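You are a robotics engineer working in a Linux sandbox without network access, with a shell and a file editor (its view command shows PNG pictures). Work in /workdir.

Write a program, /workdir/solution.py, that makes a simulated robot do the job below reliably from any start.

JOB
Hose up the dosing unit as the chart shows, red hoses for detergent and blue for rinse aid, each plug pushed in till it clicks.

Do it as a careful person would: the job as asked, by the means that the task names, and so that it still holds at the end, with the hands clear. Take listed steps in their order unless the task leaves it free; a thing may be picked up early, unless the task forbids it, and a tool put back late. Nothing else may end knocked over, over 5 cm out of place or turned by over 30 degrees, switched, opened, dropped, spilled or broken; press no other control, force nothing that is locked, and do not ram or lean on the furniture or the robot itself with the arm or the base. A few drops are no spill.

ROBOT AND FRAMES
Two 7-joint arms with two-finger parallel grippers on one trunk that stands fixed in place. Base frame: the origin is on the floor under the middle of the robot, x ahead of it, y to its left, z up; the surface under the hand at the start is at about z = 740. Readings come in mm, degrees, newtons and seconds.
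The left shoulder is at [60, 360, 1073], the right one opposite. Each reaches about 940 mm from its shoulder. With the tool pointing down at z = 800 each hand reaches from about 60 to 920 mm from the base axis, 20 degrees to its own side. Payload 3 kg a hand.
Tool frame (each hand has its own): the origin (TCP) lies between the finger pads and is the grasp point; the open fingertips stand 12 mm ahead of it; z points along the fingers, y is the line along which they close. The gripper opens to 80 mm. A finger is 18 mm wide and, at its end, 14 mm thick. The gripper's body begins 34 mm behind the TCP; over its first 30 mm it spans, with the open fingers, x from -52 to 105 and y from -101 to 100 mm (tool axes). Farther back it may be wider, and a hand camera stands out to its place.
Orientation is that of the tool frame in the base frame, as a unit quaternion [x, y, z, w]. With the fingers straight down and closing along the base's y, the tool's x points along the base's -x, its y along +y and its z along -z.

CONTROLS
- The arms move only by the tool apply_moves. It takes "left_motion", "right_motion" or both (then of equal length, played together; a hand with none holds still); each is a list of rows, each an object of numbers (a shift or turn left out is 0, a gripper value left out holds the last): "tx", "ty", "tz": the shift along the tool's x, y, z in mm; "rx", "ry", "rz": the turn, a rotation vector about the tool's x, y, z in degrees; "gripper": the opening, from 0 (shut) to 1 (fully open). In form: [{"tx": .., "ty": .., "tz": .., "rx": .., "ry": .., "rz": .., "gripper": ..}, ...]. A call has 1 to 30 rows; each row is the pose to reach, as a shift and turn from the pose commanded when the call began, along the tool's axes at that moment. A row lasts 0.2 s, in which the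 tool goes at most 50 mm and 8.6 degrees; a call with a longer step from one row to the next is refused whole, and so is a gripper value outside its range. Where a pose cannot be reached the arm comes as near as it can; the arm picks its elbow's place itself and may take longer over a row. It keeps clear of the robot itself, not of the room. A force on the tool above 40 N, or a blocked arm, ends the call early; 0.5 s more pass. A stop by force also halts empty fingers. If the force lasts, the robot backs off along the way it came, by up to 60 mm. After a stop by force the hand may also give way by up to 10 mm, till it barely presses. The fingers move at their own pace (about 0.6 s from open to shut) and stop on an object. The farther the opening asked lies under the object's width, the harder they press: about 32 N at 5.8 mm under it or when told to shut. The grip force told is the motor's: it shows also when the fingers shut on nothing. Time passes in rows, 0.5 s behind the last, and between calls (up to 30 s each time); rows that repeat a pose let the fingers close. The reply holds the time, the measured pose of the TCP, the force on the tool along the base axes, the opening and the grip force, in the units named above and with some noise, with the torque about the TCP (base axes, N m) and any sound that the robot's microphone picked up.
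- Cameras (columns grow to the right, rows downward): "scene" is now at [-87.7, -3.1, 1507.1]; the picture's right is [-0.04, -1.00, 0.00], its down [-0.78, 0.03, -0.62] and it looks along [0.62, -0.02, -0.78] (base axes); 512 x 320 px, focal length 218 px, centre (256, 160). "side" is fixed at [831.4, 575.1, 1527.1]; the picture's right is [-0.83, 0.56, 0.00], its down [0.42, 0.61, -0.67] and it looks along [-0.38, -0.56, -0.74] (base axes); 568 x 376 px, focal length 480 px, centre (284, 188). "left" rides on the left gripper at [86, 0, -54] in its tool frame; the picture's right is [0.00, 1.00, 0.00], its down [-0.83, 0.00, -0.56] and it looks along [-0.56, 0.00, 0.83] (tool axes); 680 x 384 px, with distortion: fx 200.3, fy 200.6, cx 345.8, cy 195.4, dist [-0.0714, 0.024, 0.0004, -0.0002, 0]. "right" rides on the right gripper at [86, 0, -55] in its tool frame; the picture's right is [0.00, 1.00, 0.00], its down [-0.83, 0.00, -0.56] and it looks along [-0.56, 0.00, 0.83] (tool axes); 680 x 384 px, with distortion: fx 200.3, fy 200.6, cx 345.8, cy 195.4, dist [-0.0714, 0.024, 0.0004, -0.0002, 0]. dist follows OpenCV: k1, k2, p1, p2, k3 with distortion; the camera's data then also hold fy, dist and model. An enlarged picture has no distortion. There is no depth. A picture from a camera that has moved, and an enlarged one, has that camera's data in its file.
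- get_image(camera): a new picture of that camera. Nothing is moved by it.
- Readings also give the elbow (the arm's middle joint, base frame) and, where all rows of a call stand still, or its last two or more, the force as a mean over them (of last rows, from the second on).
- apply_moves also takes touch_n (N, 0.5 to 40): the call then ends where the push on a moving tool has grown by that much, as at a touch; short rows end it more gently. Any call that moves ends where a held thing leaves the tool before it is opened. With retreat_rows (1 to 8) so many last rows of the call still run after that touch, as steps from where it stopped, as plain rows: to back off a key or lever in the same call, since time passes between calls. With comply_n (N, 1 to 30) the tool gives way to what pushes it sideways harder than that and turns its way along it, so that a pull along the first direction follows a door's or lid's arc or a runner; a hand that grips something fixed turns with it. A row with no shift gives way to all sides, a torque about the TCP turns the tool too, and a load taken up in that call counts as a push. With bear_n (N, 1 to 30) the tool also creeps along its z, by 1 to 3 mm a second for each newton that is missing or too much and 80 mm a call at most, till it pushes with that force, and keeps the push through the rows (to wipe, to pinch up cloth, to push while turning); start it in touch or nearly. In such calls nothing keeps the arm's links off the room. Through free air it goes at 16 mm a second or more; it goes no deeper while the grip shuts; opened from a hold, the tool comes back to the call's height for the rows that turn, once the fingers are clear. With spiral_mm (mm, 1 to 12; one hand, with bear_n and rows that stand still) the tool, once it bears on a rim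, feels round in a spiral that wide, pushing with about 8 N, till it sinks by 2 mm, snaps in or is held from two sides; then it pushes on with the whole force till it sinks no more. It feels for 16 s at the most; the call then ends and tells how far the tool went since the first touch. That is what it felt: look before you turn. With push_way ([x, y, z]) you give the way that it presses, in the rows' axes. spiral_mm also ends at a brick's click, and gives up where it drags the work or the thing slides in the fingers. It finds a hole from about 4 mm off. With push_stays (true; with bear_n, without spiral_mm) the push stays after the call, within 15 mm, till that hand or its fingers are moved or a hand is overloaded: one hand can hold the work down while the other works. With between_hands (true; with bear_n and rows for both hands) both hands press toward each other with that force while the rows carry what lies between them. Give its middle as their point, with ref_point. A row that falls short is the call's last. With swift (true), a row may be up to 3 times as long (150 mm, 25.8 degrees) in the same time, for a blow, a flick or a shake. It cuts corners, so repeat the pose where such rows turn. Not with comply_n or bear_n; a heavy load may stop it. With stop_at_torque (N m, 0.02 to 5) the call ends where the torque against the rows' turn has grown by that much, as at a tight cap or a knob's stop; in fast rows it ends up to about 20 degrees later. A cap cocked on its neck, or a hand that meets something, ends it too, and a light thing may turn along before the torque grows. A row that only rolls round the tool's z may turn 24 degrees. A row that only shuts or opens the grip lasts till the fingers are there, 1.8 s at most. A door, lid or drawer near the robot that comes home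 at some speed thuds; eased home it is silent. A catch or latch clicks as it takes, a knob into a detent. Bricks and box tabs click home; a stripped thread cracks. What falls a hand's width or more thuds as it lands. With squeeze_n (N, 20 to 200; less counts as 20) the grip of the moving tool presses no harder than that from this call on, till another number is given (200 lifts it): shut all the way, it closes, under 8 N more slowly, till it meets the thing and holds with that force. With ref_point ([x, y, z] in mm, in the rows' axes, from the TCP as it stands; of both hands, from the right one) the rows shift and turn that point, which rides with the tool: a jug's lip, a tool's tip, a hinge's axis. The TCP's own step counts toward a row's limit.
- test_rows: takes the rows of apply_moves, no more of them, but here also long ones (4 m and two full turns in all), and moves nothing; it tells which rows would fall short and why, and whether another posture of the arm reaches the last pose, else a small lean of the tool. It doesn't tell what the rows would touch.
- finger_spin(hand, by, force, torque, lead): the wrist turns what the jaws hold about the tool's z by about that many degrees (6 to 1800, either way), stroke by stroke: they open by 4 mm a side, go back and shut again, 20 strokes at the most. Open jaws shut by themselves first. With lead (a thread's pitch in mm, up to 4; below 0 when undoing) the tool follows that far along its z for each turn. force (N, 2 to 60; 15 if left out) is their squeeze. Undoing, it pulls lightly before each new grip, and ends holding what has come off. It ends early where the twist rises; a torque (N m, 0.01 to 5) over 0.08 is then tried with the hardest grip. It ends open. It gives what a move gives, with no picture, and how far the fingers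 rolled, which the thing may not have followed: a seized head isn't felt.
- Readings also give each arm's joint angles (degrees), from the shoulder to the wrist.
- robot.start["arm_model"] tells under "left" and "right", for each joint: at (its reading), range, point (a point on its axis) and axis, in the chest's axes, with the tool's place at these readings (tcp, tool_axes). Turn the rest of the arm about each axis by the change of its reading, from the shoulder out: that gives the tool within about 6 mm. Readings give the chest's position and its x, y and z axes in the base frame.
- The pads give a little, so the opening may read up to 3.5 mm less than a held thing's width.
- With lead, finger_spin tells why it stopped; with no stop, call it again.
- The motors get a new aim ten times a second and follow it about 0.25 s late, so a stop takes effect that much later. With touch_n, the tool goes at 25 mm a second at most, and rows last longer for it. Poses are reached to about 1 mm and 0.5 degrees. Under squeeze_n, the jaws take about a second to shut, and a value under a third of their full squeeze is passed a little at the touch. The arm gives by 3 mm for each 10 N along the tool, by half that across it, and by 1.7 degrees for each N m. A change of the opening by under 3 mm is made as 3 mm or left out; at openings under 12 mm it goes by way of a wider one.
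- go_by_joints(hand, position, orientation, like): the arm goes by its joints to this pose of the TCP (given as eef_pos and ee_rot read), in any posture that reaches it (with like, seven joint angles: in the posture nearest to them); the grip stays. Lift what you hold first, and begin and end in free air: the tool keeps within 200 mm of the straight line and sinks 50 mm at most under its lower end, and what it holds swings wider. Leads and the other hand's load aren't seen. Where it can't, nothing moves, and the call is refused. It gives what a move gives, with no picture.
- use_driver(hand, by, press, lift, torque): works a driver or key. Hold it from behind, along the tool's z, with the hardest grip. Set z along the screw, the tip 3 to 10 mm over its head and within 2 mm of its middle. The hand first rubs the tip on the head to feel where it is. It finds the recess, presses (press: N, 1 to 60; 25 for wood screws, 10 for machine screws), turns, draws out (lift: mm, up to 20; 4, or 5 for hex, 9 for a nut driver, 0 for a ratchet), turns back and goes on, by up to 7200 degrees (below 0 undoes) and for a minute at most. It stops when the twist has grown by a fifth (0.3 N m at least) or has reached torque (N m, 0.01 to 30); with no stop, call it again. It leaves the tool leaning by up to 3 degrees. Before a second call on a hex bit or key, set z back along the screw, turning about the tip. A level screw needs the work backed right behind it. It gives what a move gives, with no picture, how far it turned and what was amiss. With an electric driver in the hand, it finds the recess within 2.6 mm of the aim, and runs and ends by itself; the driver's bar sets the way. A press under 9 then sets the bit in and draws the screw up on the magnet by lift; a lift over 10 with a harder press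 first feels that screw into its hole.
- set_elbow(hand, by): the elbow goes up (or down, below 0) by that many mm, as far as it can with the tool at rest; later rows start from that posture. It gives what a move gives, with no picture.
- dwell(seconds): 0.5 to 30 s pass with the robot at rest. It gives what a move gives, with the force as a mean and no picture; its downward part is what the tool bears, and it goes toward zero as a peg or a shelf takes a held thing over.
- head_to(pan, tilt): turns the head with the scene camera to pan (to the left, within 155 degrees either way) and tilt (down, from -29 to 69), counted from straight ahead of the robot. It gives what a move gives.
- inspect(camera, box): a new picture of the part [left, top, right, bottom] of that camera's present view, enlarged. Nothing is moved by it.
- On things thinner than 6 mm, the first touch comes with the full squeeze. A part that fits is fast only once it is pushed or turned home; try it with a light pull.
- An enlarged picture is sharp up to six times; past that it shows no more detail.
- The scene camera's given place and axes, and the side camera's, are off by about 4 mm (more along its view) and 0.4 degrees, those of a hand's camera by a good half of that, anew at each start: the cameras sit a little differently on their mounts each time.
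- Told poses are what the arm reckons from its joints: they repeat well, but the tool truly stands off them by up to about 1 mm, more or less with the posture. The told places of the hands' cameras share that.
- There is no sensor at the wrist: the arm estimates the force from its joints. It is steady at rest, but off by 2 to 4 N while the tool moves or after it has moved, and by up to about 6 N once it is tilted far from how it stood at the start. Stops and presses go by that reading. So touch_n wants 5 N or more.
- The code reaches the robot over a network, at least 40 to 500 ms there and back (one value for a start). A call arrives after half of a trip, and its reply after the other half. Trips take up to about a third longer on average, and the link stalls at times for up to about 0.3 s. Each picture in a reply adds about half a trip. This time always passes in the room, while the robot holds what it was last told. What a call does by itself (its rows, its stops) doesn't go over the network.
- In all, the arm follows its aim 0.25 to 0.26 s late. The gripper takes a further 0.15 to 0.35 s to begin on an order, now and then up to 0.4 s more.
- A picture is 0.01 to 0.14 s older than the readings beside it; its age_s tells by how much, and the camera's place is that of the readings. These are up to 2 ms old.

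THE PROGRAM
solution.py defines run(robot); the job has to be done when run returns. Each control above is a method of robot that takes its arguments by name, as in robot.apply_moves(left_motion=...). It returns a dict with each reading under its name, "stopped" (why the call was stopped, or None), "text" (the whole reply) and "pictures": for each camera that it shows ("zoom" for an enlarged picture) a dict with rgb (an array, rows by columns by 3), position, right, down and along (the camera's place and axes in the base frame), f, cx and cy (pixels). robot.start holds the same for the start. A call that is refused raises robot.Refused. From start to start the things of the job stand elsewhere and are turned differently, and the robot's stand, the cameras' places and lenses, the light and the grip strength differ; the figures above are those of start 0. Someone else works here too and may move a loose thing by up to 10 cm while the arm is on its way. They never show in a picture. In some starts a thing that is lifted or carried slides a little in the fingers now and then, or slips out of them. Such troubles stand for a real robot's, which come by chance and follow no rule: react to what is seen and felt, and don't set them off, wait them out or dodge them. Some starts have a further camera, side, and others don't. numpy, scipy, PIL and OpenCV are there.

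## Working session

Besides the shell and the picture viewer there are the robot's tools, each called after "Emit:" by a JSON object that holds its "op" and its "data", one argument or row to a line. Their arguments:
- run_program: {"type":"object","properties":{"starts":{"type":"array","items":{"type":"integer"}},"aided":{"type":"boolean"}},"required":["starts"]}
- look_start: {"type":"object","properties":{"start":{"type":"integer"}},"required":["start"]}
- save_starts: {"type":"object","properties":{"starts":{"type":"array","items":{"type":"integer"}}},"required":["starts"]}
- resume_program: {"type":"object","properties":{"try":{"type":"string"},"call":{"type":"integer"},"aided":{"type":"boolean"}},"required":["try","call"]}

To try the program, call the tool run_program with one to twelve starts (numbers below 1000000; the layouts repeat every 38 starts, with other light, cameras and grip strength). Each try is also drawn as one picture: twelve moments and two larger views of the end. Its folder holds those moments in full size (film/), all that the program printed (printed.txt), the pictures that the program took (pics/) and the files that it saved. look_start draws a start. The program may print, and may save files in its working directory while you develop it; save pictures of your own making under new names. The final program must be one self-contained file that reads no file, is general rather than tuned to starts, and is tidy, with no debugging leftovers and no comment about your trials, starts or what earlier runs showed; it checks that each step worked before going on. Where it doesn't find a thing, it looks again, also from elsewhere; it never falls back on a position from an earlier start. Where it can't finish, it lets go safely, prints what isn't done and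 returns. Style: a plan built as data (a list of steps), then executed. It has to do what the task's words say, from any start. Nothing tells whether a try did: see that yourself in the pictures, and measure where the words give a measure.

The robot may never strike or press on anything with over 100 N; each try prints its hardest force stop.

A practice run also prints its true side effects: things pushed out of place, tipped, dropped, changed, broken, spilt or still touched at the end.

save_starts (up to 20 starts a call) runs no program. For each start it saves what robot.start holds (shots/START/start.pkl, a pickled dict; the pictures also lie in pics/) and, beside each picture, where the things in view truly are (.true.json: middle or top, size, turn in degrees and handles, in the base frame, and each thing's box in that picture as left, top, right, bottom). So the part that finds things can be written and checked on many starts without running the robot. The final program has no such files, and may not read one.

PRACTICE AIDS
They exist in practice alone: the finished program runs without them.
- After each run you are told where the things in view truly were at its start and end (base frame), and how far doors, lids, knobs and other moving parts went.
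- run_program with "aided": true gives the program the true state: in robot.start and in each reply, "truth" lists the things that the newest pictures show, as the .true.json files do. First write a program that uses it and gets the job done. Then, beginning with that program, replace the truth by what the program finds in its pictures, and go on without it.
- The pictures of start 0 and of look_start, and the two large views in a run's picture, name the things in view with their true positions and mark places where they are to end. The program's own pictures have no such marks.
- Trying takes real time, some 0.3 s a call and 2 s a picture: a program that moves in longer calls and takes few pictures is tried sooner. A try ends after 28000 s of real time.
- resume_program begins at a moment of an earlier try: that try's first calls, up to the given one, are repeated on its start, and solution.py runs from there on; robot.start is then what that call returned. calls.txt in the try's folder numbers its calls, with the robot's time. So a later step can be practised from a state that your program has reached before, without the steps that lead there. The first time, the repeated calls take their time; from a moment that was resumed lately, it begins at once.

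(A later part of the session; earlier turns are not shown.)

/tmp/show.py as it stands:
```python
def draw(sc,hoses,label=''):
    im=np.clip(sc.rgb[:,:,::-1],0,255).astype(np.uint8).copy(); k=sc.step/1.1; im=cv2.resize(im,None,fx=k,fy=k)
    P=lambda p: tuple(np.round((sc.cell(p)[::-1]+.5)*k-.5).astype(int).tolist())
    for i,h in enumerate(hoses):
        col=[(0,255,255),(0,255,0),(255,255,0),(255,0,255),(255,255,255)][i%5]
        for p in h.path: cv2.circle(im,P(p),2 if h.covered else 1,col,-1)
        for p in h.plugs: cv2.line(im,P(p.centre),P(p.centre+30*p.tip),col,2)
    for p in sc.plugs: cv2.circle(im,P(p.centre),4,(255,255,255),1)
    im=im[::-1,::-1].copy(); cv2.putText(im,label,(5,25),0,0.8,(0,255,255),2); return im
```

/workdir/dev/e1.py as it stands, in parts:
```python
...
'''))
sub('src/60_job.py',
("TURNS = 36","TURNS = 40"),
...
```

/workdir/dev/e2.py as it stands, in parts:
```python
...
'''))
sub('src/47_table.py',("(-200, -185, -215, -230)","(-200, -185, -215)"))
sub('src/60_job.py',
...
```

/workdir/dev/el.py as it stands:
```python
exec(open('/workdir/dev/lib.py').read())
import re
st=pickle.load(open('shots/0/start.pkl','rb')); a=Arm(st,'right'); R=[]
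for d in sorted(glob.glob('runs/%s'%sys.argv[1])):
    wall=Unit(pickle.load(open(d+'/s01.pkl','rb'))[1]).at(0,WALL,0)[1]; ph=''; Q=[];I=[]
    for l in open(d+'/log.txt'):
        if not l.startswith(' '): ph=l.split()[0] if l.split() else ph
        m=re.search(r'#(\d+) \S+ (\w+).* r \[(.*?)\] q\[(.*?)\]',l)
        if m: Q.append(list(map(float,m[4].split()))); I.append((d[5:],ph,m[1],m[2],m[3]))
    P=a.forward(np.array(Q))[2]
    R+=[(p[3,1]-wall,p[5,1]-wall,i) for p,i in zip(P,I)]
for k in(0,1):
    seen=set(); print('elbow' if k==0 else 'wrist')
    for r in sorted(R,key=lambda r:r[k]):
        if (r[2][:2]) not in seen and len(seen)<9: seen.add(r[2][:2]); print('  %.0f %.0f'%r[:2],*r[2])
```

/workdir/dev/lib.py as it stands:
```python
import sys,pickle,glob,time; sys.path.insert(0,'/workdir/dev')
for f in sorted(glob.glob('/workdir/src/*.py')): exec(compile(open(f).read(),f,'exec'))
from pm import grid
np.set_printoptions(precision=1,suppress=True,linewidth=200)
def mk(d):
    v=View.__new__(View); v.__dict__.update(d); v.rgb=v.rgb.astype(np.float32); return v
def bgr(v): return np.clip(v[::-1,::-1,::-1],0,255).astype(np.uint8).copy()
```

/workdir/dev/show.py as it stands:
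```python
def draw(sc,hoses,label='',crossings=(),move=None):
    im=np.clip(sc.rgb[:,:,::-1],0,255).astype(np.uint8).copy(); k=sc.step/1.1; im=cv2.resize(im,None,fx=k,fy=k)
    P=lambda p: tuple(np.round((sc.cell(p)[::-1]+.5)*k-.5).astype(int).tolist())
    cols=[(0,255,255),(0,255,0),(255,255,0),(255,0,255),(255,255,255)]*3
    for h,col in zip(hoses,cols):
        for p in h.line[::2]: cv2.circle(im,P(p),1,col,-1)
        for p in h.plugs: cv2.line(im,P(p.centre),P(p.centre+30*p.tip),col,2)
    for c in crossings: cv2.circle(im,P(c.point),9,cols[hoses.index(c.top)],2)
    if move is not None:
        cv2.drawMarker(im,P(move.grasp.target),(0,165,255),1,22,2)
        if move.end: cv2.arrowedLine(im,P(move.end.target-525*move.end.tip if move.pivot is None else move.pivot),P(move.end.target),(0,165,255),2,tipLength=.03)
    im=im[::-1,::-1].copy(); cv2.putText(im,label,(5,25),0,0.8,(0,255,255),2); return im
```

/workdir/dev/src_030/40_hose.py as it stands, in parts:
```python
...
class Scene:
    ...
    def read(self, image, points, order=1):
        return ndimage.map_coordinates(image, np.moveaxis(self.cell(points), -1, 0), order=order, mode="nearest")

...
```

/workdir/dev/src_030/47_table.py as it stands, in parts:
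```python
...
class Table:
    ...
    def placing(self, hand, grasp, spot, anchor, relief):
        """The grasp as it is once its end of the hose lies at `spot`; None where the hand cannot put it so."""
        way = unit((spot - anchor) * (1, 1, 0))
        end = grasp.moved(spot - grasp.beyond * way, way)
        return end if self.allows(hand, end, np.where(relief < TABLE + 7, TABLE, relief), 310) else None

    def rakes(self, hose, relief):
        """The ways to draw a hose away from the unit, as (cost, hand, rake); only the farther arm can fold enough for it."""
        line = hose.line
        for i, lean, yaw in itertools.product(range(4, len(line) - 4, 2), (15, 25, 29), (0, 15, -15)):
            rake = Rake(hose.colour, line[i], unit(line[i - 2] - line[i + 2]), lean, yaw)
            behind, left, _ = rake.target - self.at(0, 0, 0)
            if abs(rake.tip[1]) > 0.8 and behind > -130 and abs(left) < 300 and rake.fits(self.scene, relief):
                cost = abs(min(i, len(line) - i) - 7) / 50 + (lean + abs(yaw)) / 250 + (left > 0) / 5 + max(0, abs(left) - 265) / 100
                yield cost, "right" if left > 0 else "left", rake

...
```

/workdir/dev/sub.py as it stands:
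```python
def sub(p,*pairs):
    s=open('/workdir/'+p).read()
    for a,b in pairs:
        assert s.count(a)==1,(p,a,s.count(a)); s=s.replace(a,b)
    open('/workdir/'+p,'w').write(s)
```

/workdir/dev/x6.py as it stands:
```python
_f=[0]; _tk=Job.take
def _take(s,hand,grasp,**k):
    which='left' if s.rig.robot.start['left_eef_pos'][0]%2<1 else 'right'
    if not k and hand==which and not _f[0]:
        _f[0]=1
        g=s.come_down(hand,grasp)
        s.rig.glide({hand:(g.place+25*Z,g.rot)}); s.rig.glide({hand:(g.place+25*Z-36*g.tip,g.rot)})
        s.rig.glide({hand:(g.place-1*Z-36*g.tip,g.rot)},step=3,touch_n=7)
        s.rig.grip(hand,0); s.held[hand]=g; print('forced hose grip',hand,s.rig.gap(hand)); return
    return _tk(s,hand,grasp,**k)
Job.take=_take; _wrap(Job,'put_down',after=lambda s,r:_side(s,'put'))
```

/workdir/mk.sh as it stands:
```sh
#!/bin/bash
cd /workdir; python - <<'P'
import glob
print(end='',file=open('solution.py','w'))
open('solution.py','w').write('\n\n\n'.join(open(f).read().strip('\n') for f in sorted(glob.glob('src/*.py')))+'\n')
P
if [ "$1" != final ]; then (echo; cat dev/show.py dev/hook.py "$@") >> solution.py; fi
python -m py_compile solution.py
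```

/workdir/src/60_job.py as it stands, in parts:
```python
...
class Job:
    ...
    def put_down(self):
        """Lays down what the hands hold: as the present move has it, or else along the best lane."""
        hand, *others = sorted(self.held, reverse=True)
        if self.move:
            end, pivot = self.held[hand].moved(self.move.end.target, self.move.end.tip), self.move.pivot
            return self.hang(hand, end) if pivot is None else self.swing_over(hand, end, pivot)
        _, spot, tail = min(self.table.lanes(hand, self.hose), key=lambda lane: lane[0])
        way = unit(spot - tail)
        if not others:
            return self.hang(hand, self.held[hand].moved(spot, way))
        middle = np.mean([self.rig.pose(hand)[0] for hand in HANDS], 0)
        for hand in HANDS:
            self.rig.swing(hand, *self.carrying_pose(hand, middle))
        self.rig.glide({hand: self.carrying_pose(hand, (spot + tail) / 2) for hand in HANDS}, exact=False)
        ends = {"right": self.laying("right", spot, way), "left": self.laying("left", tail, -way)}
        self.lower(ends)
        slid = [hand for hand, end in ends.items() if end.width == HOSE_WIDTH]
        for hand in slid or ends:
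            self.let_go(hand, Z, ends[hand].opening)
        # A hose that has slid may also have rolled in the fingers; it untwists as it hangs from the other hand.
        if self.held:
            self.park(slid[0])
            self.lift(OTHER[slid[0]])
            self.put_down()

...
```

Emit:
{"op": "run_program", "data": {
  "starts": [1022,1023,1024,1025,1000,1001]
}}

```text
start 1022: the program ran to its end; ended at 803 s after 395 calls; force stops 0; side effects: none; picture: runs/042_start1022/film.png
truly, at the start (base frame, mm): red hose middle [361.0, 142.0, 744.0]; red hose plug middle [389.0, 402.0, 748.0], turned 29.0 degrees; red hose plug middle [309.0, -114.0, 748.0], turned -101.0 degrees; blue hose middle [373.0, -31.0, 746.0]; blue hose plug middle [306.0, 222.0, 748.0], turned -44.0 degrees; blue hose plug middle [378.0, -290.0, 748.0], turned -106.0 degrees; red hose middle [430.0, -66.0, 745.0]; red hose plug middle [441.0, 197.0, 749.0], turned 88.0 degrees; red hose plug middle [419.0, -329.0, 748.0], turned -75.0 degrees; blue hose middle [449.0, 52.0, 744.0]; blue hose plug middle [411.0, 313.0, 748.0], turned -73.0 degrees; blue hose plug middle [487.0, -209.0, 748.0], turned -65.0 degrees; blanking plug middle [558.0, -235.0, 798.0], turned 90.0 degrees; hose chart middle [774.0, -101.0, 903.0], turned -101.0 degrees; cross divider middle [585.0, 567.0, 771.0], turned -90.0 degrees; cross divider middle [535.0, 567.0, 771.0], turned -90.0 degrees
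truly, at the end (base frame, mm): red hose middle [579.0, 120.0, 959.0]; red hose plug middle [550.0, 245.0, 875.0], turned 145.0 degrees; red hose plug middle [548.0, 110.0, 838.0], turned -10.0 degrees; blue hose middle [608.0, -161.0, 928.0]; blue hose plug middle [548.0, -70.0, 838.0], turned -175.0 degrees; blue hose plug middle [558.0, -187.0, 798.0], turned 25.0 degrees; red hose middle [589.0, -126.0, 920.0]; red hose plug middle [548.0, 54.0, 838.0], turned -175.0 degrees; red hose plug middle [558.0, -283.0, 798.0], turned 36.0 degrees; blue hose middle [580.0, 139.0, 959.0]; blue hose plug middle [550.0, 325.0, 875.0], turned 142.0 degrees; blue hose plug middle [548.0, -14.0, 838.0], turned -100.0 degrees; blanking plug middle [558.0, -235.0, 798.0], turned 90.0 degrees; hose chart middle [774.0, -101.0, 903.0], turned -101.0 degrees; stacking post middle [378.0, 480.0, 785.0], turned 90.0 degrees
forced hose grip right 4.8
Trying anew: a plug has shifted in the fingers.
All four hoses have clicked in and are seen in their sockets.
1!10H3H2

start 1023: the program ran to its end; ended at 877 s after 516 calls; force stops 1, the hardest at 40 N; side effects: none; picture: runs/042_start1023/film.png
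truly, at the start (base frame, mm): red hose middle [366.0, 133.0, 744.0]; red hose plug middle [360.0, 397.0, 748.0], turned -62.0 degrees; red hose plug middle [371.0, -130.0, 748.0], turned -77.0 degrees; blue hose middle [393.0, 36.0, 744.0]; blue hose plug middle [398.0, 300.0, 748.0], turned -64.0 degrees; blue hose plug middle [388.0, -227.0, 748.0], turned -79.0 degrees; red hose middle [452.0, -36.0, 744.0]; red hose plug middle [491.0, 226.0, 748.0], turned -83.0 degrees; red hose plug middle [399.0, -294.0, 748.0], turned -101.0 degrees; blue hose middle [527.0, 46.0, 744.0]; blue hose plug middle [520.0, 309.0, 748.0], turned -63.0 degrees; blue hose plug middle [535.0, -218.0, 748.0], turned -78.0 degrees; blanking plug middle [608.0, -235.0, 798.0], turned 90.0 degrees; hose chart middle [815.0, 17.0, 903.0], turned -104.0 degrees; stacking post middle [428.0, 480.0, 785.0], turned 90.0 degrees; orange marker peg middle [370.0, 509.0, 767.0], turned 90.0 degrees
truly, at the end (base frame, mm): red hose middle [645.0, -126.0, 916.0]; red hose plug middle [598.0, 54.0, 838.0], turned -175.0 degrees; red hose plug middle [608.0, -283.0, 798.0], turned 35.0 degrees; blue hose middle [671.0, -150.0, 920.0]; blue hose plug middle [598.0, -70.0, 838.0], turned -176.0 degrees; blue hose plug middle [608.0, -187.0, 798.0], turned 25.0 degrees; red hose middle [648.0, 155.0, 972.0]; red hose plug middle [600.0, 245.0, 875.0], turned 56.0 degrees; red hose plug middle [598.0, 110.0, 838.0], turned -10.0 degrees; blue hose middle [610.0, 145.0, 960.0]; blue hose plug middle [600.0, 325.0, 875.0], turned 51.0 degrees; blue hose plug middle [599.0, -14.0, 838.0], turned -10.0 degrees; blanking plug middle [608.0, -235.0, 798.0], turned 90.0 degrees; stacking post middle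 [428.0, 480.0, 785.0], turned 90.0 degrees; hose chart middle [815.0, 17.0, 903.0], turned -104.0 degrees
forced hose grip left 4.6
Trying anew: a plug has shifted in the fingers.
All four hoses have clicked in and are seen in their sockets.
SS0!1HS03RH2

start 1024: the program ran to its end; ended at 762 s after 387 calls; force stops 0; side effects: none; picture: runs/042_start1024/film.png
truly, at the start (base frame, mm): red hose middle [315.0, -47.0, 746.0]; red hose plug middle [279.0, 214.0, 748.0], turned -74.0 degrees; red hose plug middle [310.0, -307.0, 748.0], turned -136.0 degrees; blue hose middle [317.0, 36.0, 744.0]; blue hose plug middle [341.0, 298.0, 748.0], turned 22.0 degrees; blue hose plug middle [286.0, -224.0, 748.0], turned -67.0 degrees; red hose middle [450.0, -73.0, 744.0]; red hose plug middle [442.0, 190.0, 748.0], turned -41.0 degrees; red hose plug middle [459.0, -337.0, 748.0], turned -66.0 degrees; blue hose middle [421.0, 85.0, 744.0]; blue hose plug middle [449.0, 347.0, 748.0], turned -67.0 degrees; blue hose plug middle [393.0, -177.0, 748.0], turned -87.0 degrees; blanking plug middle [558.0, -235.0, 798.0], turned 90.0 degrees; hose chart middle [782.0, -55.0, 903.0], turned -97.0 degrees; stacking post middle [378.0, 480.0, 785.0], turned 90.0 degrees; stacking post middle [378.0, 538.0, 785.0], turned 90.0 degrees
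truly, at the end (base frame, mm): red hose middle [612.0, 152.0, 961.0]; red hose plug middle [550.0, 245.0, 875.0], turned 144.0 degrees; red hose plug middle [548.0, 110.0, 838.0], turned -9.0 degrees; blue hose middle [604.0, -155.0, 935.0]; blue hose plug middle [548.0, -70.0, 838.0], turned -176.0 degrees; blue hose plug middle [558.0, -187.0, 798.0], turned 25.0 degrees; red hose middle [579.0, -122.0, 920.0]; red hose plug middle [548.0, 54.0, 838.0], turned 95.0 degrees; red hose plug middle [558.0, -283.0, 798.0], turned 35.0 degrees; blue hose middle [580.0, 140.0, 956.0]; blue hose plug middle [550.0, 325.0, 875.0], turned 142.0 degrees; blue hose plug middle [548.0, -14.0, 838.0], turned -10.0 degrees; blanking plug middle [558.0, -235.0, 798.0], turned 90.0 degrees; stacking post middle [378.0, 480.0, 785.0], turned 90.0 degrees; hose chart middle [782.0, -55.0, 903.0], turned -97.0 degrees
forced hose grip left 4.0
Trying anew: a plug has shifted in the fingers.
All four hoses have clicked in and are seen in their sockets.
0!01H2H3

start 1025: the program ran to its end; ended at 671 s after 431 calls; force stops 0; side effects: none; picture: runs/042_start1025/film.png
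truly, at the start (base frame, mm): red hose middle [303.0, 81.0, 744.0]; red hose plug middle [324.0, 344.0, 748.0], turned -66.0 degrees; red hose plug middle [282.0, -181.0, 748.0], turned -84.0 degrees; blue hose middle [471.0, -141.0, 744.0]; blue hose plug middle [471.0, 123.0, 748.0], turned -10.0 degrees; blue hose plug middle [470.0, -404.0, 748.0], turned -21.0 degrees; red hose middle [407.0, 5.0, 745.0]; red hose plug middle [469.0, 256.0, 749.0], turned 64.0 degrees; red hose plug middle [387.0, -257.0, 748.0], turned -69.0 degrees; blue hose middle [438.0, 89.0, 744.0]; blue hose plug middle [442.0, 351.0, 748.0], turned -87.0 degrees; blue hose plug middle [429.0, -174.0, 748.0], turned -98.0 degrees; blanking plug middle [558.0, -235.0, 798.0], turned 90.0 degrees; hose chart middle [712.0, 26.0, 903.0], turned -95.0 degrees; stacking post middle [378.0, 480.0, 785.0], turned 90.0 degrees; stacking post middle [378.0, 538.0, 785.0], turned 90.0 degrees
truly, at the end (base frame, mm): red hose middle [581.0, 126.0, 963.0]; red hose plug middle [550.0, 245.0, 875.0], turned 145.0 degrees; red hose plug middle [548.0, 110.0, 838.0], turned -100.0 degrees; blue hose middle [620.0, -145.0, 925.0]; blue hose plug middle [548.0, -70.0, 838.0], turned -175.0 degrees; blue hose plug middle [558.0, -187.0, 798.0], turned 25.0 degrees; red hose middle [589.0, -125.0, 917.0]; red hose plug middle [548.0, 54.0, 838.0], turned 95.0 degrees; red hose plug middle [558.0, -283.0, 798.0], turned 35.0 degrees; blue hose middle [555.0, 137.0, 963.0]; blue hose plug middle [550.0, 325.0, 875.0], turned 141.0 degrees; blue hose plug middle [548.0, -14.0, 838.0], turned -10.0 degrees; blanking plug middle [558.0, -235.0, 798.0], turned 90.0 degrees; hose chart middle [712.0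, 26.0, 903.0], turned -95.0 degrees; stacking post middle [378.0, 480.0, 785.0], turned 90.0 degrees
forced hose grip right 4.6
Trying anew: a plug has shifted in the fingers.
All four hoses have clicked in and are seen in their sockets.
0!0H1H3H2

start 1000: the program ran to its end; ended at 662 s after 404 calls; force stops 0; side effects: none; picture: runs/042_start1000/film.png
truly, at the start (base frame, mm): red hose middle [303.0, 20.0, 744.0]; red hose plug middle [317.0, 284.0, 748.0], turned -65.0 degrees; red hose plug middle [290.0, -243.0, 748.0], turned -80.0 degrees; blue hose middle [339.0, -66.0, 744.0]; blue hose plug middle [337.0, 199.0, 748.0], turned -3.0 degrees; blue hose plug middle [358.0, -328.0, 748.0], turned 25.0 degrees; red hose middle [464.0, 17.0, 744.0]; red hose plug middle [441.0, 280.0, 748.0], turned -57.0 degrees; red hose plug middle [487.0, -246.0, 748.0], turned -74.0 degrees; blue hose middle [385.0, 16.0, 744.0]; blue hose plug middle [398.0, 280.0, 748.0], turned -82.0 degrees; blue hose plug middle [383.0, -248.0, 748.0], turned -86.0 degrees; blanking plug middle [558.0, -235.0, 798.0], turned 90.0 degrees; hose chart middle [730.0, -31.0, 903.0], turned -100.0 degrees; stacking post middle [378.0, 480.0, 785.0], turned 90.0 degrees; cross divider middle [535.0, 567.0, 771.0], turned -90.0 degrees
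truly, at the end (base frame, mm): red hose middle [575.0, 143.0, 982.0]; red hose plug middle [550.0, 245.0, 875.0], turned 144.0 degrees; red hose plug middle [548.0, 110.0, 838.0], turned -10.0 degrees; blue hose middle [620.0, -142.0, 924.0]; blue hose plug middle [548.0, -70.0, 838.0], turned -175.0 degrees; blue hose plug middle [558.0, -187.0, 798.0], turned 25.0 degrees; red hose middle [582.0, -123.0, 918.0]; red hose plug middle [548.0, 54.0, 838.0], turned 95.0 degrees; red hose plug middle [558.0, -283.0, 798.0], turned 35.0 degrees; blue hose middle [555.0, 140.0, 965.0]; blue hose plug middle [550.0, 325.0, 875.0], turned 141.0 degrees; blue hose plug middle [548.0, -14.0, 838.0], turned -10.0 degrees; blanking plug middle [558.0, -235.0, 798.0], turned 90.0 degrees; hose chart middle [730.0, -31.0, 903.0], turned -100.0 degrees; stacking post middle [378.0, 480.0, 785.0], turned 90.0 degrees
forced hose grip left 4.7
Trying anew: a plug has shifted in the fingers.
All four hoses have clicked in and are seen in their sockets.
1!0S12RH3

start 1001: the program ran to its end; ended at 765 s after 467 calls; force stops 0; side effects: none; picture: runs/042_start1001/film.png
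truly, at the start (base frame, mm): red hose middle [284.0, -47.0, 744.0]; red hose plug middle [291.0, 217.0, 748.0], turned -63.0 degrees; red hose plug middle [278.0, -310.0, 748.0], turned -80.0 degrees; blue hose middle [449.0, -138.0, 744.0]; blue hose plug middle [476.0, 125.0, 748.0], turned 36.0 degrees; blue hose plug middle [405.0, -398.0, 748.0], turned 41.0 degrees; red hose middle [407.0, 9.0, 748.0]; red hose plug middle [433.0, 271.0, 748.0], turned -112.0 degrees; red hose plug middle [372.0, -252.0, 748.0], turned 26.0 degrees; blue hose middle [394.0, 137.0, 744.0]; blue hose plug middle [374.0, 400.0, 748.0], turned -76.0 degrees; blue hose plug middle [420.0, -126.0, 748.0], turned -87.0 degrees; blanking plug middle [558.0, -235.0, 798.0], turned 90.0 degrees; hose chart middle [740.0, 100.0, 903.0], turned -94.0 degrees; stacking post middle [378.0, 480.0, 785.0], turned 90.0 degrees
truly, at the end (base frame, mm): red hose middle [581.0, 136.0, 975.0]; red hose plug middle [550.0, 245.0, 875.0], turned 145.0 degrees; red hose plug middle [548.0, 110.0, 838.0], turned -10.0 degrees; blue hose middle [547.0, 144.0, 962.0]; blue hose plug middle [550.0, 325.0, 875.0], turned 52.0 degrees; blue hose plug middle [548.0, -14.0, 838.0], turned -10.0 degrees; red hose middle [592.0, -124.0, 915.0]; red hose plug middle [548.0, 54.0, 838.0], turned 95.0 degrees; red hose plug middle [558.0, -283.0, 798.0], turned 35.0 degrees; blue hose middle [622.0, -147.0, 921.0]; blue hose plug middle [548.0, -70.0, 838.0], turned -175.0 degrees; blue hose plug middle [558.0, -187.0, 798.0], turned 25.0 degrees; blanking plug middle [558.0, -235.0, 798.0], turned 90.0 degrees; hose chart middle [740.0, 100.0, 903.0], turned -94.0 degrees; stacking post middle [378.0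, 480.0, 785.0], turned 90.0 degrees
forced hose grip right 4.6
Trying anew: a plug has shifted in the fingers.
All four hoses have clicked in and are seen in their sockets.
0!0HSSR13H2
```

```bash
cd /workdir && grep -h -B2 -A2 "passed its" runs/042_start1023/log.txt runs/029_start1020/log.txt runs/025_start296/log.txt runs/025_start258/log.txt| sed -E 's/array//g; s/ +/ /g' | cut -c1-400; grep -h -A5 "^leave_loop" runs/042_*/log.txt | grep touch_n | awk '{print $4, ($0 ~ /stopped/)}' | sort | uniq -c; python dev/el.py 'runs/042_*' 2>&1 | tail -8
```

```text
 #130 208s apply r [ 428.2 -319.1 758.8] q[ 25 24 -5 144 -60 45 -15] g16.2 F[-1 0 0] ['touch_n'] stopped in row 5 (right hand): the force on the tool changed by as much as was asked; the commanded pose now l
let_go right 29
 #132 209s apply r [ 427.1 -320.5 759.2] q[ 25 24 -5 144 -59 45 -16] g19.7 F[ 0 1 -1] stopped in row 1 (right hand): the force on the tool passed its limit at 40 N (the readings are from after the
 #133 210s apply r [ 426.8 -320.7 789.2] q[ 24 18 -5 146 -57 48 -19] g19.7 F[-1 0 -1] 
 #134 212s apply r [ 427.3 -320.2 859.2] q[ 24 5 -3 150 -51 54 -28] g19.7 F[ 0 0 -2] 
--
 #222 332s apply l [593.2 328.5 935.4] q[ 22 5 -20 139 100 26 -127] g16.3 F[1 0 0] 
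 #224 333s apply l [593.4 329.3 903.8] q[ 21 10 -20 138 106 29 -133] g16.3 F[ 1 -1 0] 
 #225 337s apply l [594.5 329.5 886.9] q[ 20 12 -20 137 110 32 -137] g16.3 F[ 1 -2 2] ['bear_n'] stopped in row 3 (left hand): the force on the tool passed its limit at 40 N (the readings are from after the the left tool went since the first touch: [1.0, -0.3, -13.0] heard: snap
let_go left 25
 #226 338s apply l [594.5 329.5 886.9] q[ 20 13 -20 137 110 32 -137] g25.2 F[ 2 -1 1] 
--
 grip left [44.5 9.1 7.9]
 #371 591s apply l [544.1 331.6 903.9] q[ 18 3 -16 146 109 27 -137] g16.2 F[3 2 3] 
 #372 597s apply l [545.7 328.4 887.8] q[ 18 6 -16 145 113 29 -141] g16.2 F[4 2 4] ['bear_n'] stopped in row 3 (left hand): the force on the tool passed its limit at 40 N (the readings are from after the the left tool went since the first touch: [1.8, -2.6, -12.9] heard: snap
let_go left 25
 #373 598s apply l [545.7 328.4 887.8] q[ 18 6 -16 145 113 29 -141] g25.2 F[4 2 3] 
--
 grip right [48.9 9.8 5.3]
 #463 751s apply r [ 552.5 -286.5 827. ] q[ 33 18 -23 139 126 27 -143] g16.2 F[ 2 -1 1] 
 #464 755s apply r [ 553.4 -285.7 809.4] q[ 32 22 -23 138 129 29 -145] g16.2 F[ 4 -1 2] ['bear_n'] stopped in row 3 (right hand): the force on the tool passed its limit at 40 N (the readings are from after the the right tool went since the first touch: [-0.2, -0.1, -8.8] heard: snap
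let_go right 25
 #465 757s apply r [ 553.4 -285.6 809.4] q[ 32 22 -23 138 129 29 -145] g25.2 F[ 3 -2 2] 
--
 grip left [44.3 8.5 8.8]
 #53 61s apply l [544.3 250. 902.4] q[ 48 6 -34 143 126 21 -140] g16.2 F[-1 1 4] 
 #54 65s apply l [544.3 249.5 885.4] q[ 47 9 -34 143 129 25 -143] g16.0 F[0 0 4] ['bear_n'] stopped in row 3 (left hand): the force on the tool passed its limit at 40 N (the readings are from after the the left tool went since the first touch: [-0.2, 0.6, -9.4] heard: snap
let_go left 25
 #55 66s apply l [544.3 249.5 885.4] q[ 47 9 -34 143 129 25 -143] g25.2 F[0 0 5] 
     12 l 0
     12 r 0
elbow
wrist
```

```bash
cd /workdir && grep -h -B28 "passed its" runs/042_start1023/log.txt | sed -E 's/array//g; s/ +/ /g' | cut -c1-140; python - <<'E'
import cv2,numpy as np,glob
fs=sorted(glob.glob('runs/042_start1023/d0[3-6]*.jpg')); print(fs)
a=[cv2.imread(f) for f in fs]
a=[cv2.resize(i,(700,int(700*i.shape[0]/i.shape[1]))) for i in a]
cv2.imwrite('view/a.png',np.vstack(a))
E
```

```text
 #108 165s go_by l [408.1 326.2 979.6] q[ 20 -28 -16 161 -10 47 -76] g4.6 F[ 1 0 -1] 
 #109 166s go_by r [407.9 -14.4 980.2] q[ 27 -2 17 136 1 46 -46] g16.2 F[-1 1 -1] 
 #110 169s apply l [407.8 102.6 979.3] q[ 35 -12 1 146 0 45 -53] g4.6 F[ 1 2 -1] r [ 406.4 -236.2 979.7] q[ 17 -24 1 158 1 45 -71] g16.2 F[0
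 #111 171s apply l [415.2 108.1 784.1] q[ 34 18 1 148 -2 13 -50] g4.6 F[ 0 0 -1] r [ 427.3 -312.7 781.2] q[ 10 20 9 145 -61 52 -16] g16.2 F[
 #112 173s apply r [ 427.3 -311.7 772.2] q[ 12 22 7 144 -61 51 -15] g16.2 F[-1 0 0] ['touch_n'] stopped in row 4 (right hand): the force on 
 #113 174s apply l [415.1 107.2 759.9] q[ 33 23 1 147 -3 9 -50] g4.6 F[0 1 1] ['touch_n'] 
let_go left 18
 #114 176s apply l [415.1 107.3 759.9] q[ 33 23 1 147 -3 9 -50] g17.6 F[0 0 0] 
 #115 177s apply l [415.1 107.2 789.6] q[ 32 17 2 148 -2 13 -50] g17.6 F[ 0 1 -1] 
 #116 178s apply l [415.3 107.5 860. ] q[ 31 5 3 150 0 24 -52] g17.6 F[ 0 1 -2] 
 #117 180s apply l [415.8 107.8 860.2] q[ 31 5 3 149 0 24 -52] g79.9 F[ 0 1 -1] 
park left
 #118 183s go_by l [422.3 323.7 969.6] q[ 15 -19 -9 153 -6 53 -55] g79.9 F[ 1 0 -1] 
 #119 184s go_by l [ 428. 540.4 1080.1] q[ -2 -26 -21 142 -10 62 -62] g79.9 F[ 1 0 -1] 
 #120 185s apply r [ 427.1 -312.1 797. ] q[ 12 17 8 146 -58 52 -18] g16.2 F[-1 0 -3] 
 #121 186s apply r [ 427.1 -312.6 827.2] q[ 11 11 9 148 -55 53 -23] g16.2 F[ 0 1 -3] 
put_down
hang right (([ 427.7, -329.7, 748.5]), ([ 0., -1., 0.]), 17, (43, 0, 1, 10, 0, 0))
 #122 188s go_by r [ 423.2 -188.9 992.6] q[ 20 -3 19 136 -32 78 -36] g16.2 F[ 0 0 -1] 
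 #123 190s go_by r [ 417.9 7.8 1137.1] q[ 36 4 15 101 -15 94 -33] g16.2 F[ 0 -1 -1] 
 #124 192s go_by r [ 412.1 205.3 1281. ] q[ 49 26 14 51 -6 100 -30] g16.2 F[ 0 0 -2] 
 #125 198s dwell 
 #126 200s apply r [ 415.2 99.3 1202.7] q[ 43 9 12 85 -9 93 -35] g16.2 F[0 1 0] 
 #127 201s go_by r [ 418.7 -18.4 1084.4] q[ 41 3 10 110 -20 89 -32] g16.2 F[0 0 0] 
 #128 203s go_by r [ 422. -136.4 966.5] q[ 37 4 7 129 -30 79 -31] g16.2 F[-2 1 0] 
 #129 205s apply r [ 427.1 -319.8 782.2] q[ 25 19 -5 146 -58 47 -18] g16.2 F[-2 0 0] 
 #130 208s apply r [ 428.2 -319.1 758.8] q[ 25 24 -5 144 -60 45 -15] g16.2 F[-1 0 0] ['touch_n'] stopped in row 5 (right hand): the force on
let_go right 29
 #132 209s apply r [ 427.1 -320.5 759.2] q[ 25 24 -5 144 -59 45 -16] g19.7 F[ 0 1 -1] stopped in row 1 (right hand): the force on the tool p
['runs/042_start1023/d03_top.jpg', 'runs/042_start1023/d04_put.jpg', 'runs/042_start1023/d05_top.jpg', 'runs/042_start1023/d06_put.jpg']
```

View /workdir/view/a.png

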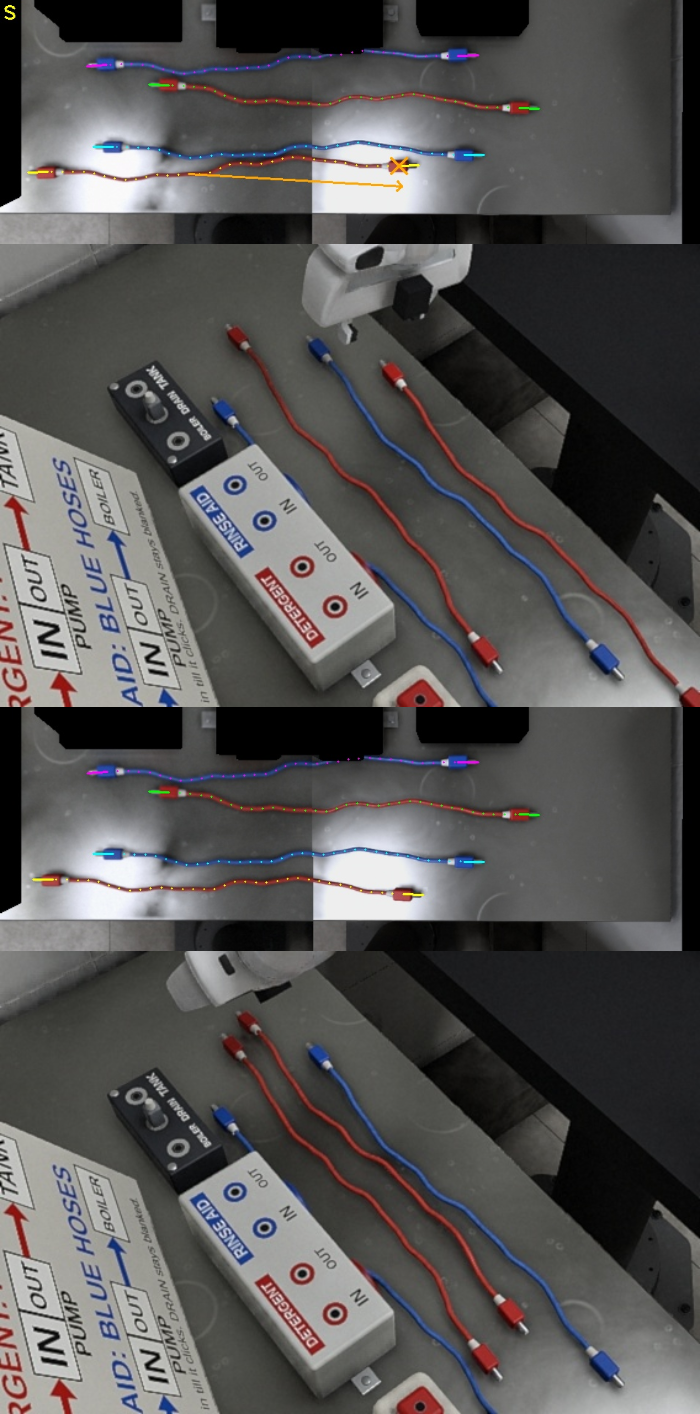

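```bash
cd /workdir && python - <<'E'
exec(open('dev/sub.py').read())
sub('src/60_job.py',
('''        _, spot, tail = min(self.table.lanes(hand, self.hose), key=lambda lane: lane[0])
''','''        spot, tail = self.table.best_lane(hand, self.hose, self.held[hand])
'''))
sub('src/47_table.py',
('''    def rakes(self, hose, relief):''','''    def best_lane(self, hand, hose, grasp):
        """Where to lay a held hose back, as (spot, far end); if it can be, where the fingers have room to open."""
        relief = ndimage.maximum_filter(self.scene.relief(self.hoses, hose), 7)
        lanes = [lane[1:] for lane in sorted(self.lanes(hand, hose), key=lambda lane: lane[0])]
        return next((lane for lane in lanes if self.placing(hand, grasp, *lane, relief)), lanes[0])

    def rakes(self, hose, relief):'''))
E
./mk.sh dev/x6.py; python -c "
for n in range(1026,1100): print(n,n%38,end=' | ')"
```

```text
1026 0 | 1027 1 | 1028 2 | 1029 3 | 1030 4 | 1031 5 | 1032 6 | 1033 7 | 1034 8 | 1035 9 | 1036 10 | 1037 11 | 1038 12 | 1039 13 | 1040 14 | 1041 15 | 1042 16 | 1043 17 | 1044 18 | 1045 19 | 1046 20 | 1047 21 | 1048 22 | 1049 23 | 1050 24 | 1051 25 | 1052 26 | 1053 27 | 1054 28 | 1055 29 | 1056 30 | 1057 31 | 1058 32 | 1059 33 | 1060 34 | 1061 35 | 1062 36 | 1063 37 | 1064 0 | 1065 1 | 1066 2 | 1067 3 | 1068 4 | 1069 5 | 1070 6 | 1071 7 | 1072 8 | 1073 9 | 1074 10 | 1075 11 | 1076 12 | 1077 13 | 1078 14 | 1079 15 | 1080 16 | 1081 17 | 1082 18 | 1083 19 | 1084 20 | 1085 21 | 1086 22 | 1087 23 | 1088 24 | 1089 25 | 1090 26 | 1091 27 | 1092 28 | 1093 29 | 1094 30 | 1095 31 | 1096 32 | 1097 33 | 1098 34 | 1099 35 | 
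```

Emit:
{"op": "run_program", "data": {
  "starts": [1023,1002,1003,1004,1005,1019]
}}

```text
start 1023: the program ran to its end; ended at 943 s after 560 calls; force stops 0; side effects: none; picture: runs/043_start1023/film.png
truly, at the start (base frame, mm): red hose middle [366.0, 133.0, 744.0]; red hose plug middle [360.0, 397.0, 748.0], turned -62.0 degrees; red hose plug middle [371.0, -130.0, 748.0], turned -77.0 degrees; blue hose middle [393.0, 36.0, 744.0]; blue hose plug middle [398.0, 300.0, 748.0], turned -64.0 degrees; blue hose plug middle [388.0, -227.0, 748.0], turned -79.0 degrees; red hose middle [452.0, -36.0, 744.0]; red hose plug middle [491.0, 226.0, 748.0], turned -83.0 degrees; red hose plug middle [399.0, -294.0, 748.0], turned -101.0 degrees; blue hose middle [527.0, 46.0, 744.0]; blue hose plug middle [520.0, 309.0, 748.0], turned -63.0 degrees; blue hose plug middle [535.0, -218.0, 748.0], turned -78.0 degrees; blanking plug middle [608.0, -235.0, 798.0], turned 90.0 degrees; hose chart middle [815.0, 17.0, 903.0], turned -104.0 degrees; stacking post middle [428.0, 480.0, 785.0], turned 90.0 degrees; orange marker peg middle [370.0, 509.0, 767.0], turned 90.0 degrees
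truly, at the end (base frame, mm): red hose middle [668.0, 153.0, 954.0]; red hose plug middle [600.0, 245.0, 875.0], turned 145.0 degrees; red hose plug middle [598.0, 110.0, 838.0], turned -10.0 degrees; blue hose middle [673.0, -149.0, 919.0]; blue hose plug middle [598.0, -70.0, 838.0], turned -175.0 degrees; blue hose plug middle [608.0, -187.0, 798.0], turned 25.0 degrees; red hose middle [643.0, -124.0, 914.0]; red hose plug middle [598.0, 54.0, 838.0], turned 95.0 degrees; red hose plug middle [608.0, -283.0, 798.0], turned 36.0 degrees; blue hose middle [599.0, 143.0, 961.0]; blue hose plug middle [600.0, 325.0, 875.0], turned 51.0 degrees; blue hose plug middle [598.0, -14.0, 838.0], turned -10.0 degrees; blanking plug middle [608.0, -235.0, 798.0], turned 90.0 degrees; stacking post middle [428.0, 480.0, 785.0], turned 90.0 degrees; hose chart middle [815.0, 17.0, 903.0], turned -104.0 degrees
forced hose grip left 4.6
Trying anew: a plug has shifted in the fingers.
Trying anew: a plug has shifted in the fingers.
All four hoses have clicked in and are seen in their sockets.
SS0!S01!1H3RH2

start 1002: the program ran to its end; ended at 1326 s after 743 calls; force stops 0; side effects: none; picture: runs/043_start1002/film.png
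truly, at the start (base frame, mm): red hose middle [318.0, 98.0, 744.0]; red hose plug middle [320.0, 362.0, 748.0], turned -62.0 degrees; red hose plug middle [315.0, -165.0, 748.0], turned -80.0 degrees; blue hose middle [359.0, -8.0, 744.0]; blue hose plug middle [361.0, 256.0, 748.0], turned -62.0 degrees; blue hose plug middle [357.0, -272.0, 748.0], turned -79.0 degrees; red hose middle [447.0, -52.0, 744.0]; red hose plug middle [474.0, 211.0, 748.0], turned -68.0 degrees; red hose plug middle [421.0, -314.0, 748.0], turned -85.0 degrees; blue hose middle [417.0, 68.0, 744.0]; blue hose plug middle [409.0, 331.0, 748.0], turned -60.0 degrees; blue hose plug middle [424.0, -195.0, 748.0], turned -77.0 degrees; blanking plug middle [558.0, -235.0, 798.0], turned 90.0 degrees; stacking post middle [378.0, 480.0, 785.0], turned 90.0 degrees; hose chart middle [778.0, 25.0, 903.0], turned -83.0 degrees; stacking post middle [378.0, 538.0, 785.0], turned 90.0 degrees
truly, at the end (base frame, mm): red hose middle [611.0, 214.0, 942.0]; red hose plug middle [550.0, 245.0, 875.0], turned 54.0 degrees; red hose plug middle [548.0, 110.0, 838.0], turned 81.0 degrees; blue hose middle [577.0, 149.0, 955.0]; blue hose plug middle [550.0, 325.0, 875.0], turned 142.0 degrees; blue hose plug middle [548.0, -14.0, 838.0], turned -10.0 degrees; red hose middle [578.0, -123.0, 920.0]; red hose plug middle [548.0, 54.0, 838.0], turned 95.0 degrees; red hose plug middle [558.0, -283.0, 798.0], turned 35.0 degrees; blue hose middle [604.0, -155.0, 935.0]; blue hose plug middle [548.0, -70.0, 838.0], turned -175.0 degrees; blue hose plug middle [558.0, -187.0, 798.0], turned 25.0 degrees; blanking plug middle [558.0, -235.0, 798.0], turned 90.0 degrees; stacking post middle [378.0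, 480.0, 785.0], turned 90.0 degrees; hose chart middle [778.0, 25.0, 903.0], turned -83.0 degrees
forced hose grip left 4.7
Trying anew: a plug has shifted in the fingers.
Trying anew: the hose no longer lies where it was seen.
All four hoses have clicked in and are seen in their sockets.
0!SHRSSSHSH1H!HS02H3

start 1003: the program ran to its end; ended at 724 s after 386 calls; force stops 0; side effects: none; picture: runs/043_start1003/film.png
truly, at the start (base frame, mm): red hose middle [277.0, 90.0, 744.0]; red hose plug middle [279.0, 354.0, 748.0], turned -62.0 degrees; red hose plug middle [274.0, -173.0, 748.0], turned -79.0 degrees; blue hose middle [308.0, -27.0, 744.0]; blue hose plug middle [334.0, 236.0, 748.0], turned -67.0 degrees; blue hose plug middle [283.0, -289.0, 748.0], turned -84.0 degrees; red hose middle [456.0, 33.0, 744.0]; red hose plug middle [467.0, 297.0, 748.0], turned -64.0 degrees; red hose plug middle [446.0, -230.0, 748.0], turned -81.0 degrees; blue hose middle [352.0, 55.0, 744.0]; blue hose plug middle [383.0, 317.0, 748.0], turned -69.0 degrees; blue hose plug middle [320.0, -207.0, 748.0], turned -86.0 degrees; blanking plug middle [558.0, -235.0, 798.0], turned 90.0 degrees; hose chart middle [792.0, -68.0, 903.0], turned -97.0 degrees; cross divider middle [585.0, 567.0, 771.0], turned -90.0 degrees; cross divider middle [535.0, 567.0, 771.0], turned -90.0 degrees
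truly, at the end (base frame, mm): red hose middle [578.0, 143.0, 981.0]; red hose plug middle [550.0, 245.0, 875.0], turned 145.0 degrees; red hose plug middle [548.0, 110.0, 838.0], turned -10.0 degrees; blue hose middle [632.0, -131.0, 907.0]; blue hose plug middle [548.0, -70.0, 838.0], turned -175.0 degrees; blue hose plug middle [558.0, -187.0, 798.0], turned 25.0 degrees; red hose middle [580.0, -123.0, 923.0]; red hose plug middle [547.0, 54.0, 838.0], turned -175.0 degrees; red hose plug middle [558.0, -283.0, 798.0], turned 35.0 degrees; blue hose middle [564.0, 141.0, 963.0]; blue hose plug middle [550.0, 325.0, 875.0], turned 142.0 degrees; blue hose plug middle [548.0, -14.0, 838.0], turned -10.0 degrees; blanking plug middle [558.0, -235.0, 798.0], turned 90.0 degrees; stacking post middle [378.0, 480.0, 785.0], turned 90.0 degrees; hose chart middle [792.0, -68.0, 903.0], turned -97.0 degrees
forced hose grip left 4.8
Trying anew: a plug has shifted in the fingers.
All four hoses have clicked in and are seen in their sockets.
S1!012H3

start 1004: the program ran to its end; ended at 859 s after 520 calls; force stops 0; side effects: none; picture: runs/043_start1004/film.png
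truly, at the start (base frame, mm): red hose middle [278.0, -54.0, 744.0]; red hose plug middle [282.0, 209.0, 748.0], turned -63.0 degrees; red hose plug middle [275.0, -318.0, 748.0], turned -80.0 degrees; blue hose middle [329.0, -55.0, 744.0]; blue hose plug middle [343.0, 208.0, 748.0], turned -65.0 degrees; blue hose plug middle [316.0, -319.0, 748.0], turned -82.0 degrees; red hose middle [466.0, -168.0, 745.0]; red hose plug middle [436.0, 91.0, 751.0], turned 2.0 degrees; red hose plug middle [518.0, -426.0, 748.0], turned -132.0 degrees; blue hose middle [424.0, 69.0, 745.0]; blue hose plug middle [424.0, 332.0, 748.0], turned -99.0 degrees; blue hose plug middle [414.0, -192.0, 748.0], turned 53.0 degrees; blanking plug middle [558.0, -285.0, 798.0], turned 90.0 degrees; hose chart middle [774.0, 91.0, 903.0], turned -92.0 degrees; stacking post middle [378.0, 430.0, 785.0], turned 90.0 degrees; stacking post middle [378.0, 488.0, 785.0], turned 90.0 degrees
truly, at the end (base frame, mm): red hose middle [613.0, 110.0, 960.0]; red hose plug middle [550.0, 195.0, 875.0], turned 55.0 degrees; red hose plug middle [548.0, 60.0, 838.0], turned -10.0 degrees; blue hose middle [591.0, -208.0, 941.0]; blue hose plug middle [548.0, -120.0, 838.0], turned -176.0 degrees; blue hose plug middle [558.0, -237.0, 798.0], turned 25.0 degrees; red hose middle [564.0, -179.0, 927.0]; red hose plug middle [548.0, 4.0, 838.0], turned -175.0 degrees; red hose plug middle [558.0, -333.0, 798.0], turned 35.0 degrees; blue hose middle [561.0, 90.0, 964.0]; blue hose plug middle [550.0, 275.0, 875.0], turned 141.0 degrees; blue hose plug middle [548.0, -64.0, 838.0], turned -10.0 degrees; blanking plug middle [558.0, -285.0, 798.0], turned 90.0 degrees; hose chart middle [774.0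, 91.0, 903.0], turned -92.0 degrees; stacking post middle [378.0, 430.0, 785.0], turned 90.0 degrees
forced hose grip left 4.7
Trying anew: a plug has shifted in the fingers.
All four hoses have clicked in and are seen in their sockets.
0!1SS0SSSRS23

start 1005: the program ran to its end; ended at 795 s after 439 calls; force stops 0; side effects: none; picture: runs/043_start1005/film.png
truly, at the start (base frame, mm): red hose middle [329.0, 76.0, 744.0]; red hose plug middle [340.0, 337.0, 748.0], turned -3.0 degrees; red hose plug middle [334.0, -186.0, 748.0], turned 38.0 degrees; blue hose middle [380.0, -62.0, 744.0]; blue hose plug middle [352.0, 200.0, 748.0], turned -32.0 degrees; blue hose plug middle [378.0, -326.0, 748.0], turned -57.0 degrees; red hose middle [450.0, -110.0, 745.0]; red hose plug middle [443.0, 153.0, 749.0], turned 91.0 degrees; red hose plug middle [457.0, -373.0, 748.0], turned -65.0 degrees; blue hose middle [448.0, 82.0, 744.0]; blue hose plug middle [403.0, 342.0, 748.0], turned -62.0 degrees; blue hose plug middle [493.0, -177.0, 748.0], turned -63.0 degrees; blanking plug middle [558.0, -235.0, 798.0], turned 90.0 degrees; hose chart middle [701.0, -42.0, 903.0], turned -94.0 degrees; stacking post middle [378.0, 480.0, 785.0], turned 90.0 degrees; stacking post middle [378.0, 538.0, 785.0], turned 90.0 degrees
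truly, at the end (base frame, mm): red hose middle [604.0, 129.0, 956.0]; red hose plug middle [550.0, 245.0, 875.0], turned 145.0 degrees; red hose plug middle [547.0, 110.0, 838.0], turned -10.0 degrees; blue hose middle [607.0, -154.0, 933.0]; blue hose plug middle [548.0, -70.0, 838.0], turned -175.0 degrees; blue hose plug middle [558.0, -187.0, 798.0], turned 25.0 degrees; red hose middle [581.0, -123.0, 920.0]; red hose plug middle [548.0, 54.0, 838.0], turned 95.0 degrees; red hose plug middle [558.0, -283.0, 798.0], turned 35.0 degrees; blue hose middle [565.0, 135.0, 961.0]; blue hose plug middle [550.0, 325.0, 875.0], turned 141.0 degrees; blue hose plug middle [548.0, -14.0, 838.0], turned -100.0 degrees; blanking plug middle [558.0, -235.0, 798.0], turned 90.0 degrees; hose chart middle [701.0, -42.0, 903.0], turned -94.0 degrees; stacking post middle [378.0, 480.0, 785.0], turned 90.0 degrees
forced hose grip right 4.5
Trying anew: a plug has shifted in the fingers.
Trying anew: a plug has shifted in the fingers.
All four hoses have clicked in and are seen in their sockets.
0!0!10H3H2

start 1019: the program ran to its end; ended at 924 s after 551 calls; force stops 0; side effects: none; picture: runs/043_start1019/film.png
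truly, at the start (base frame, mm): red hose middle [304.0, 29.0, 744.0]; red hose plug middle [292.0, 292.0, 748.0], turned -59.0 degrees; red hose plug middle [315.0, -234.0, 748.0], turned -77.0 degrees; blue hose middle [450.0, -137.0, 744.0]; blue hose plug middle [482.0, 121.0, 748.0], turned -27.0 degrees; blue hose plug middle [435.0, -397.0, 748.0], turned 78.0 degrees; red hose middle [471.0, -61.0, 746.0]; red hose plug middle [437.0, 197.0, 748.0], turned 62.0 degrees; red hose plug middle [486.0, -318.0, 748.0], turned -149.0 degrees; blue hose middle [370.0, 96.0, 744.0]; blue hose plug middle [341.0, 358.0, 748.0], turned -55.0 degrees; blue hose plug middle [400.0, -166.0, 748.0], turned -73.0 degrees; blanking plug middle [558.0, -235.0, 798.0], turned 90.0 degrees; hose chart middle [757.0, -27.0, 903.0], turned -83.0 degrees; stacking post middle [378.0, 480.0, 785.0], turned 90.0 degrees; stacking post middle [378.0, 538.0, 785.0], turned 90.0 degrees
truly, at the end (base frame, mm): red hose middle [622.0, 166.0, 950.0]; red hose plug middle [550.0, 245.0, 875.0], turned -125.0 degrees; red hose plug middle [548.0, 110.0, 838.0], turned -100.0 degrees; blue hose middle [590.0, 136.0, 951.0]; blue hose plug middle [550.0, 325.0, 875.0], turned 142.0 degrees; blue hose plug middle [548.0, -14.0, 838.0], turned -10.0 degrees; red hose middle [586.0, -127.0, 920.0]; red hose plug middle [548.0, 54.0, 838.0], turned -175.0 degrees; red hose plug middle [558.0, -283.0, 798.0], turned 35.0 degrees; blue hose middle [618.0, -151.0, 924.0]; blue hose plug middle [548.0, -70.0, 838.0], turned -175.0 degrees; blue hose plug middle [558.0, -187.0, 798.0], turned 25.0 degrees; blanking plug middle [558.0, -235.0, 798.0], turned 90.0 degrees; hose chart middle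 [757.0, -27.0, 903.0], turned -83.0 degrees; stacking post middle [378.0, 480.0, 785.0], turned 90.0 degrees
forced hose grip right 4.7
Trying anew: a plug has shifted in the fingers.
Trying anew: stopped in row 2 (left hand): the held thing left the tool.
Trying anew: stopped (right hand): the held thing left the tool.
All four hoses have clicked in and are seen in their sockets.
0!0!10SRH3H2!2
```

```bash
cd /workdir && ./mk.sh final && cp -r src dev/src_044 && grep -n -E "pickle|open\(|LOG|imwrite|truth|runs/|start [0-9]" solution.py; python -m pyflakes solution.py 2>&1 | head; wc -l solution.py; python - <<'E'
import re,ast
s=open('solution.py').read(); t=ast.parse(s)
names=[n.name for n in ast.walk(t) if isinstance(n,(ast.FunctionDef,ast.ClassDef))]+[x.id for n in t.body if isinstance(n,ast.Assign) for x in ast.walk(n.targets[0]) if isinstance(x,ast.Name)]
print('unused:',[n for n in names if len(re.findall(r'\b'+n+r'\b',s))<2])
E
```

```text
python3.13: No module named pyflakes
1396 solution.py
unused: []
```

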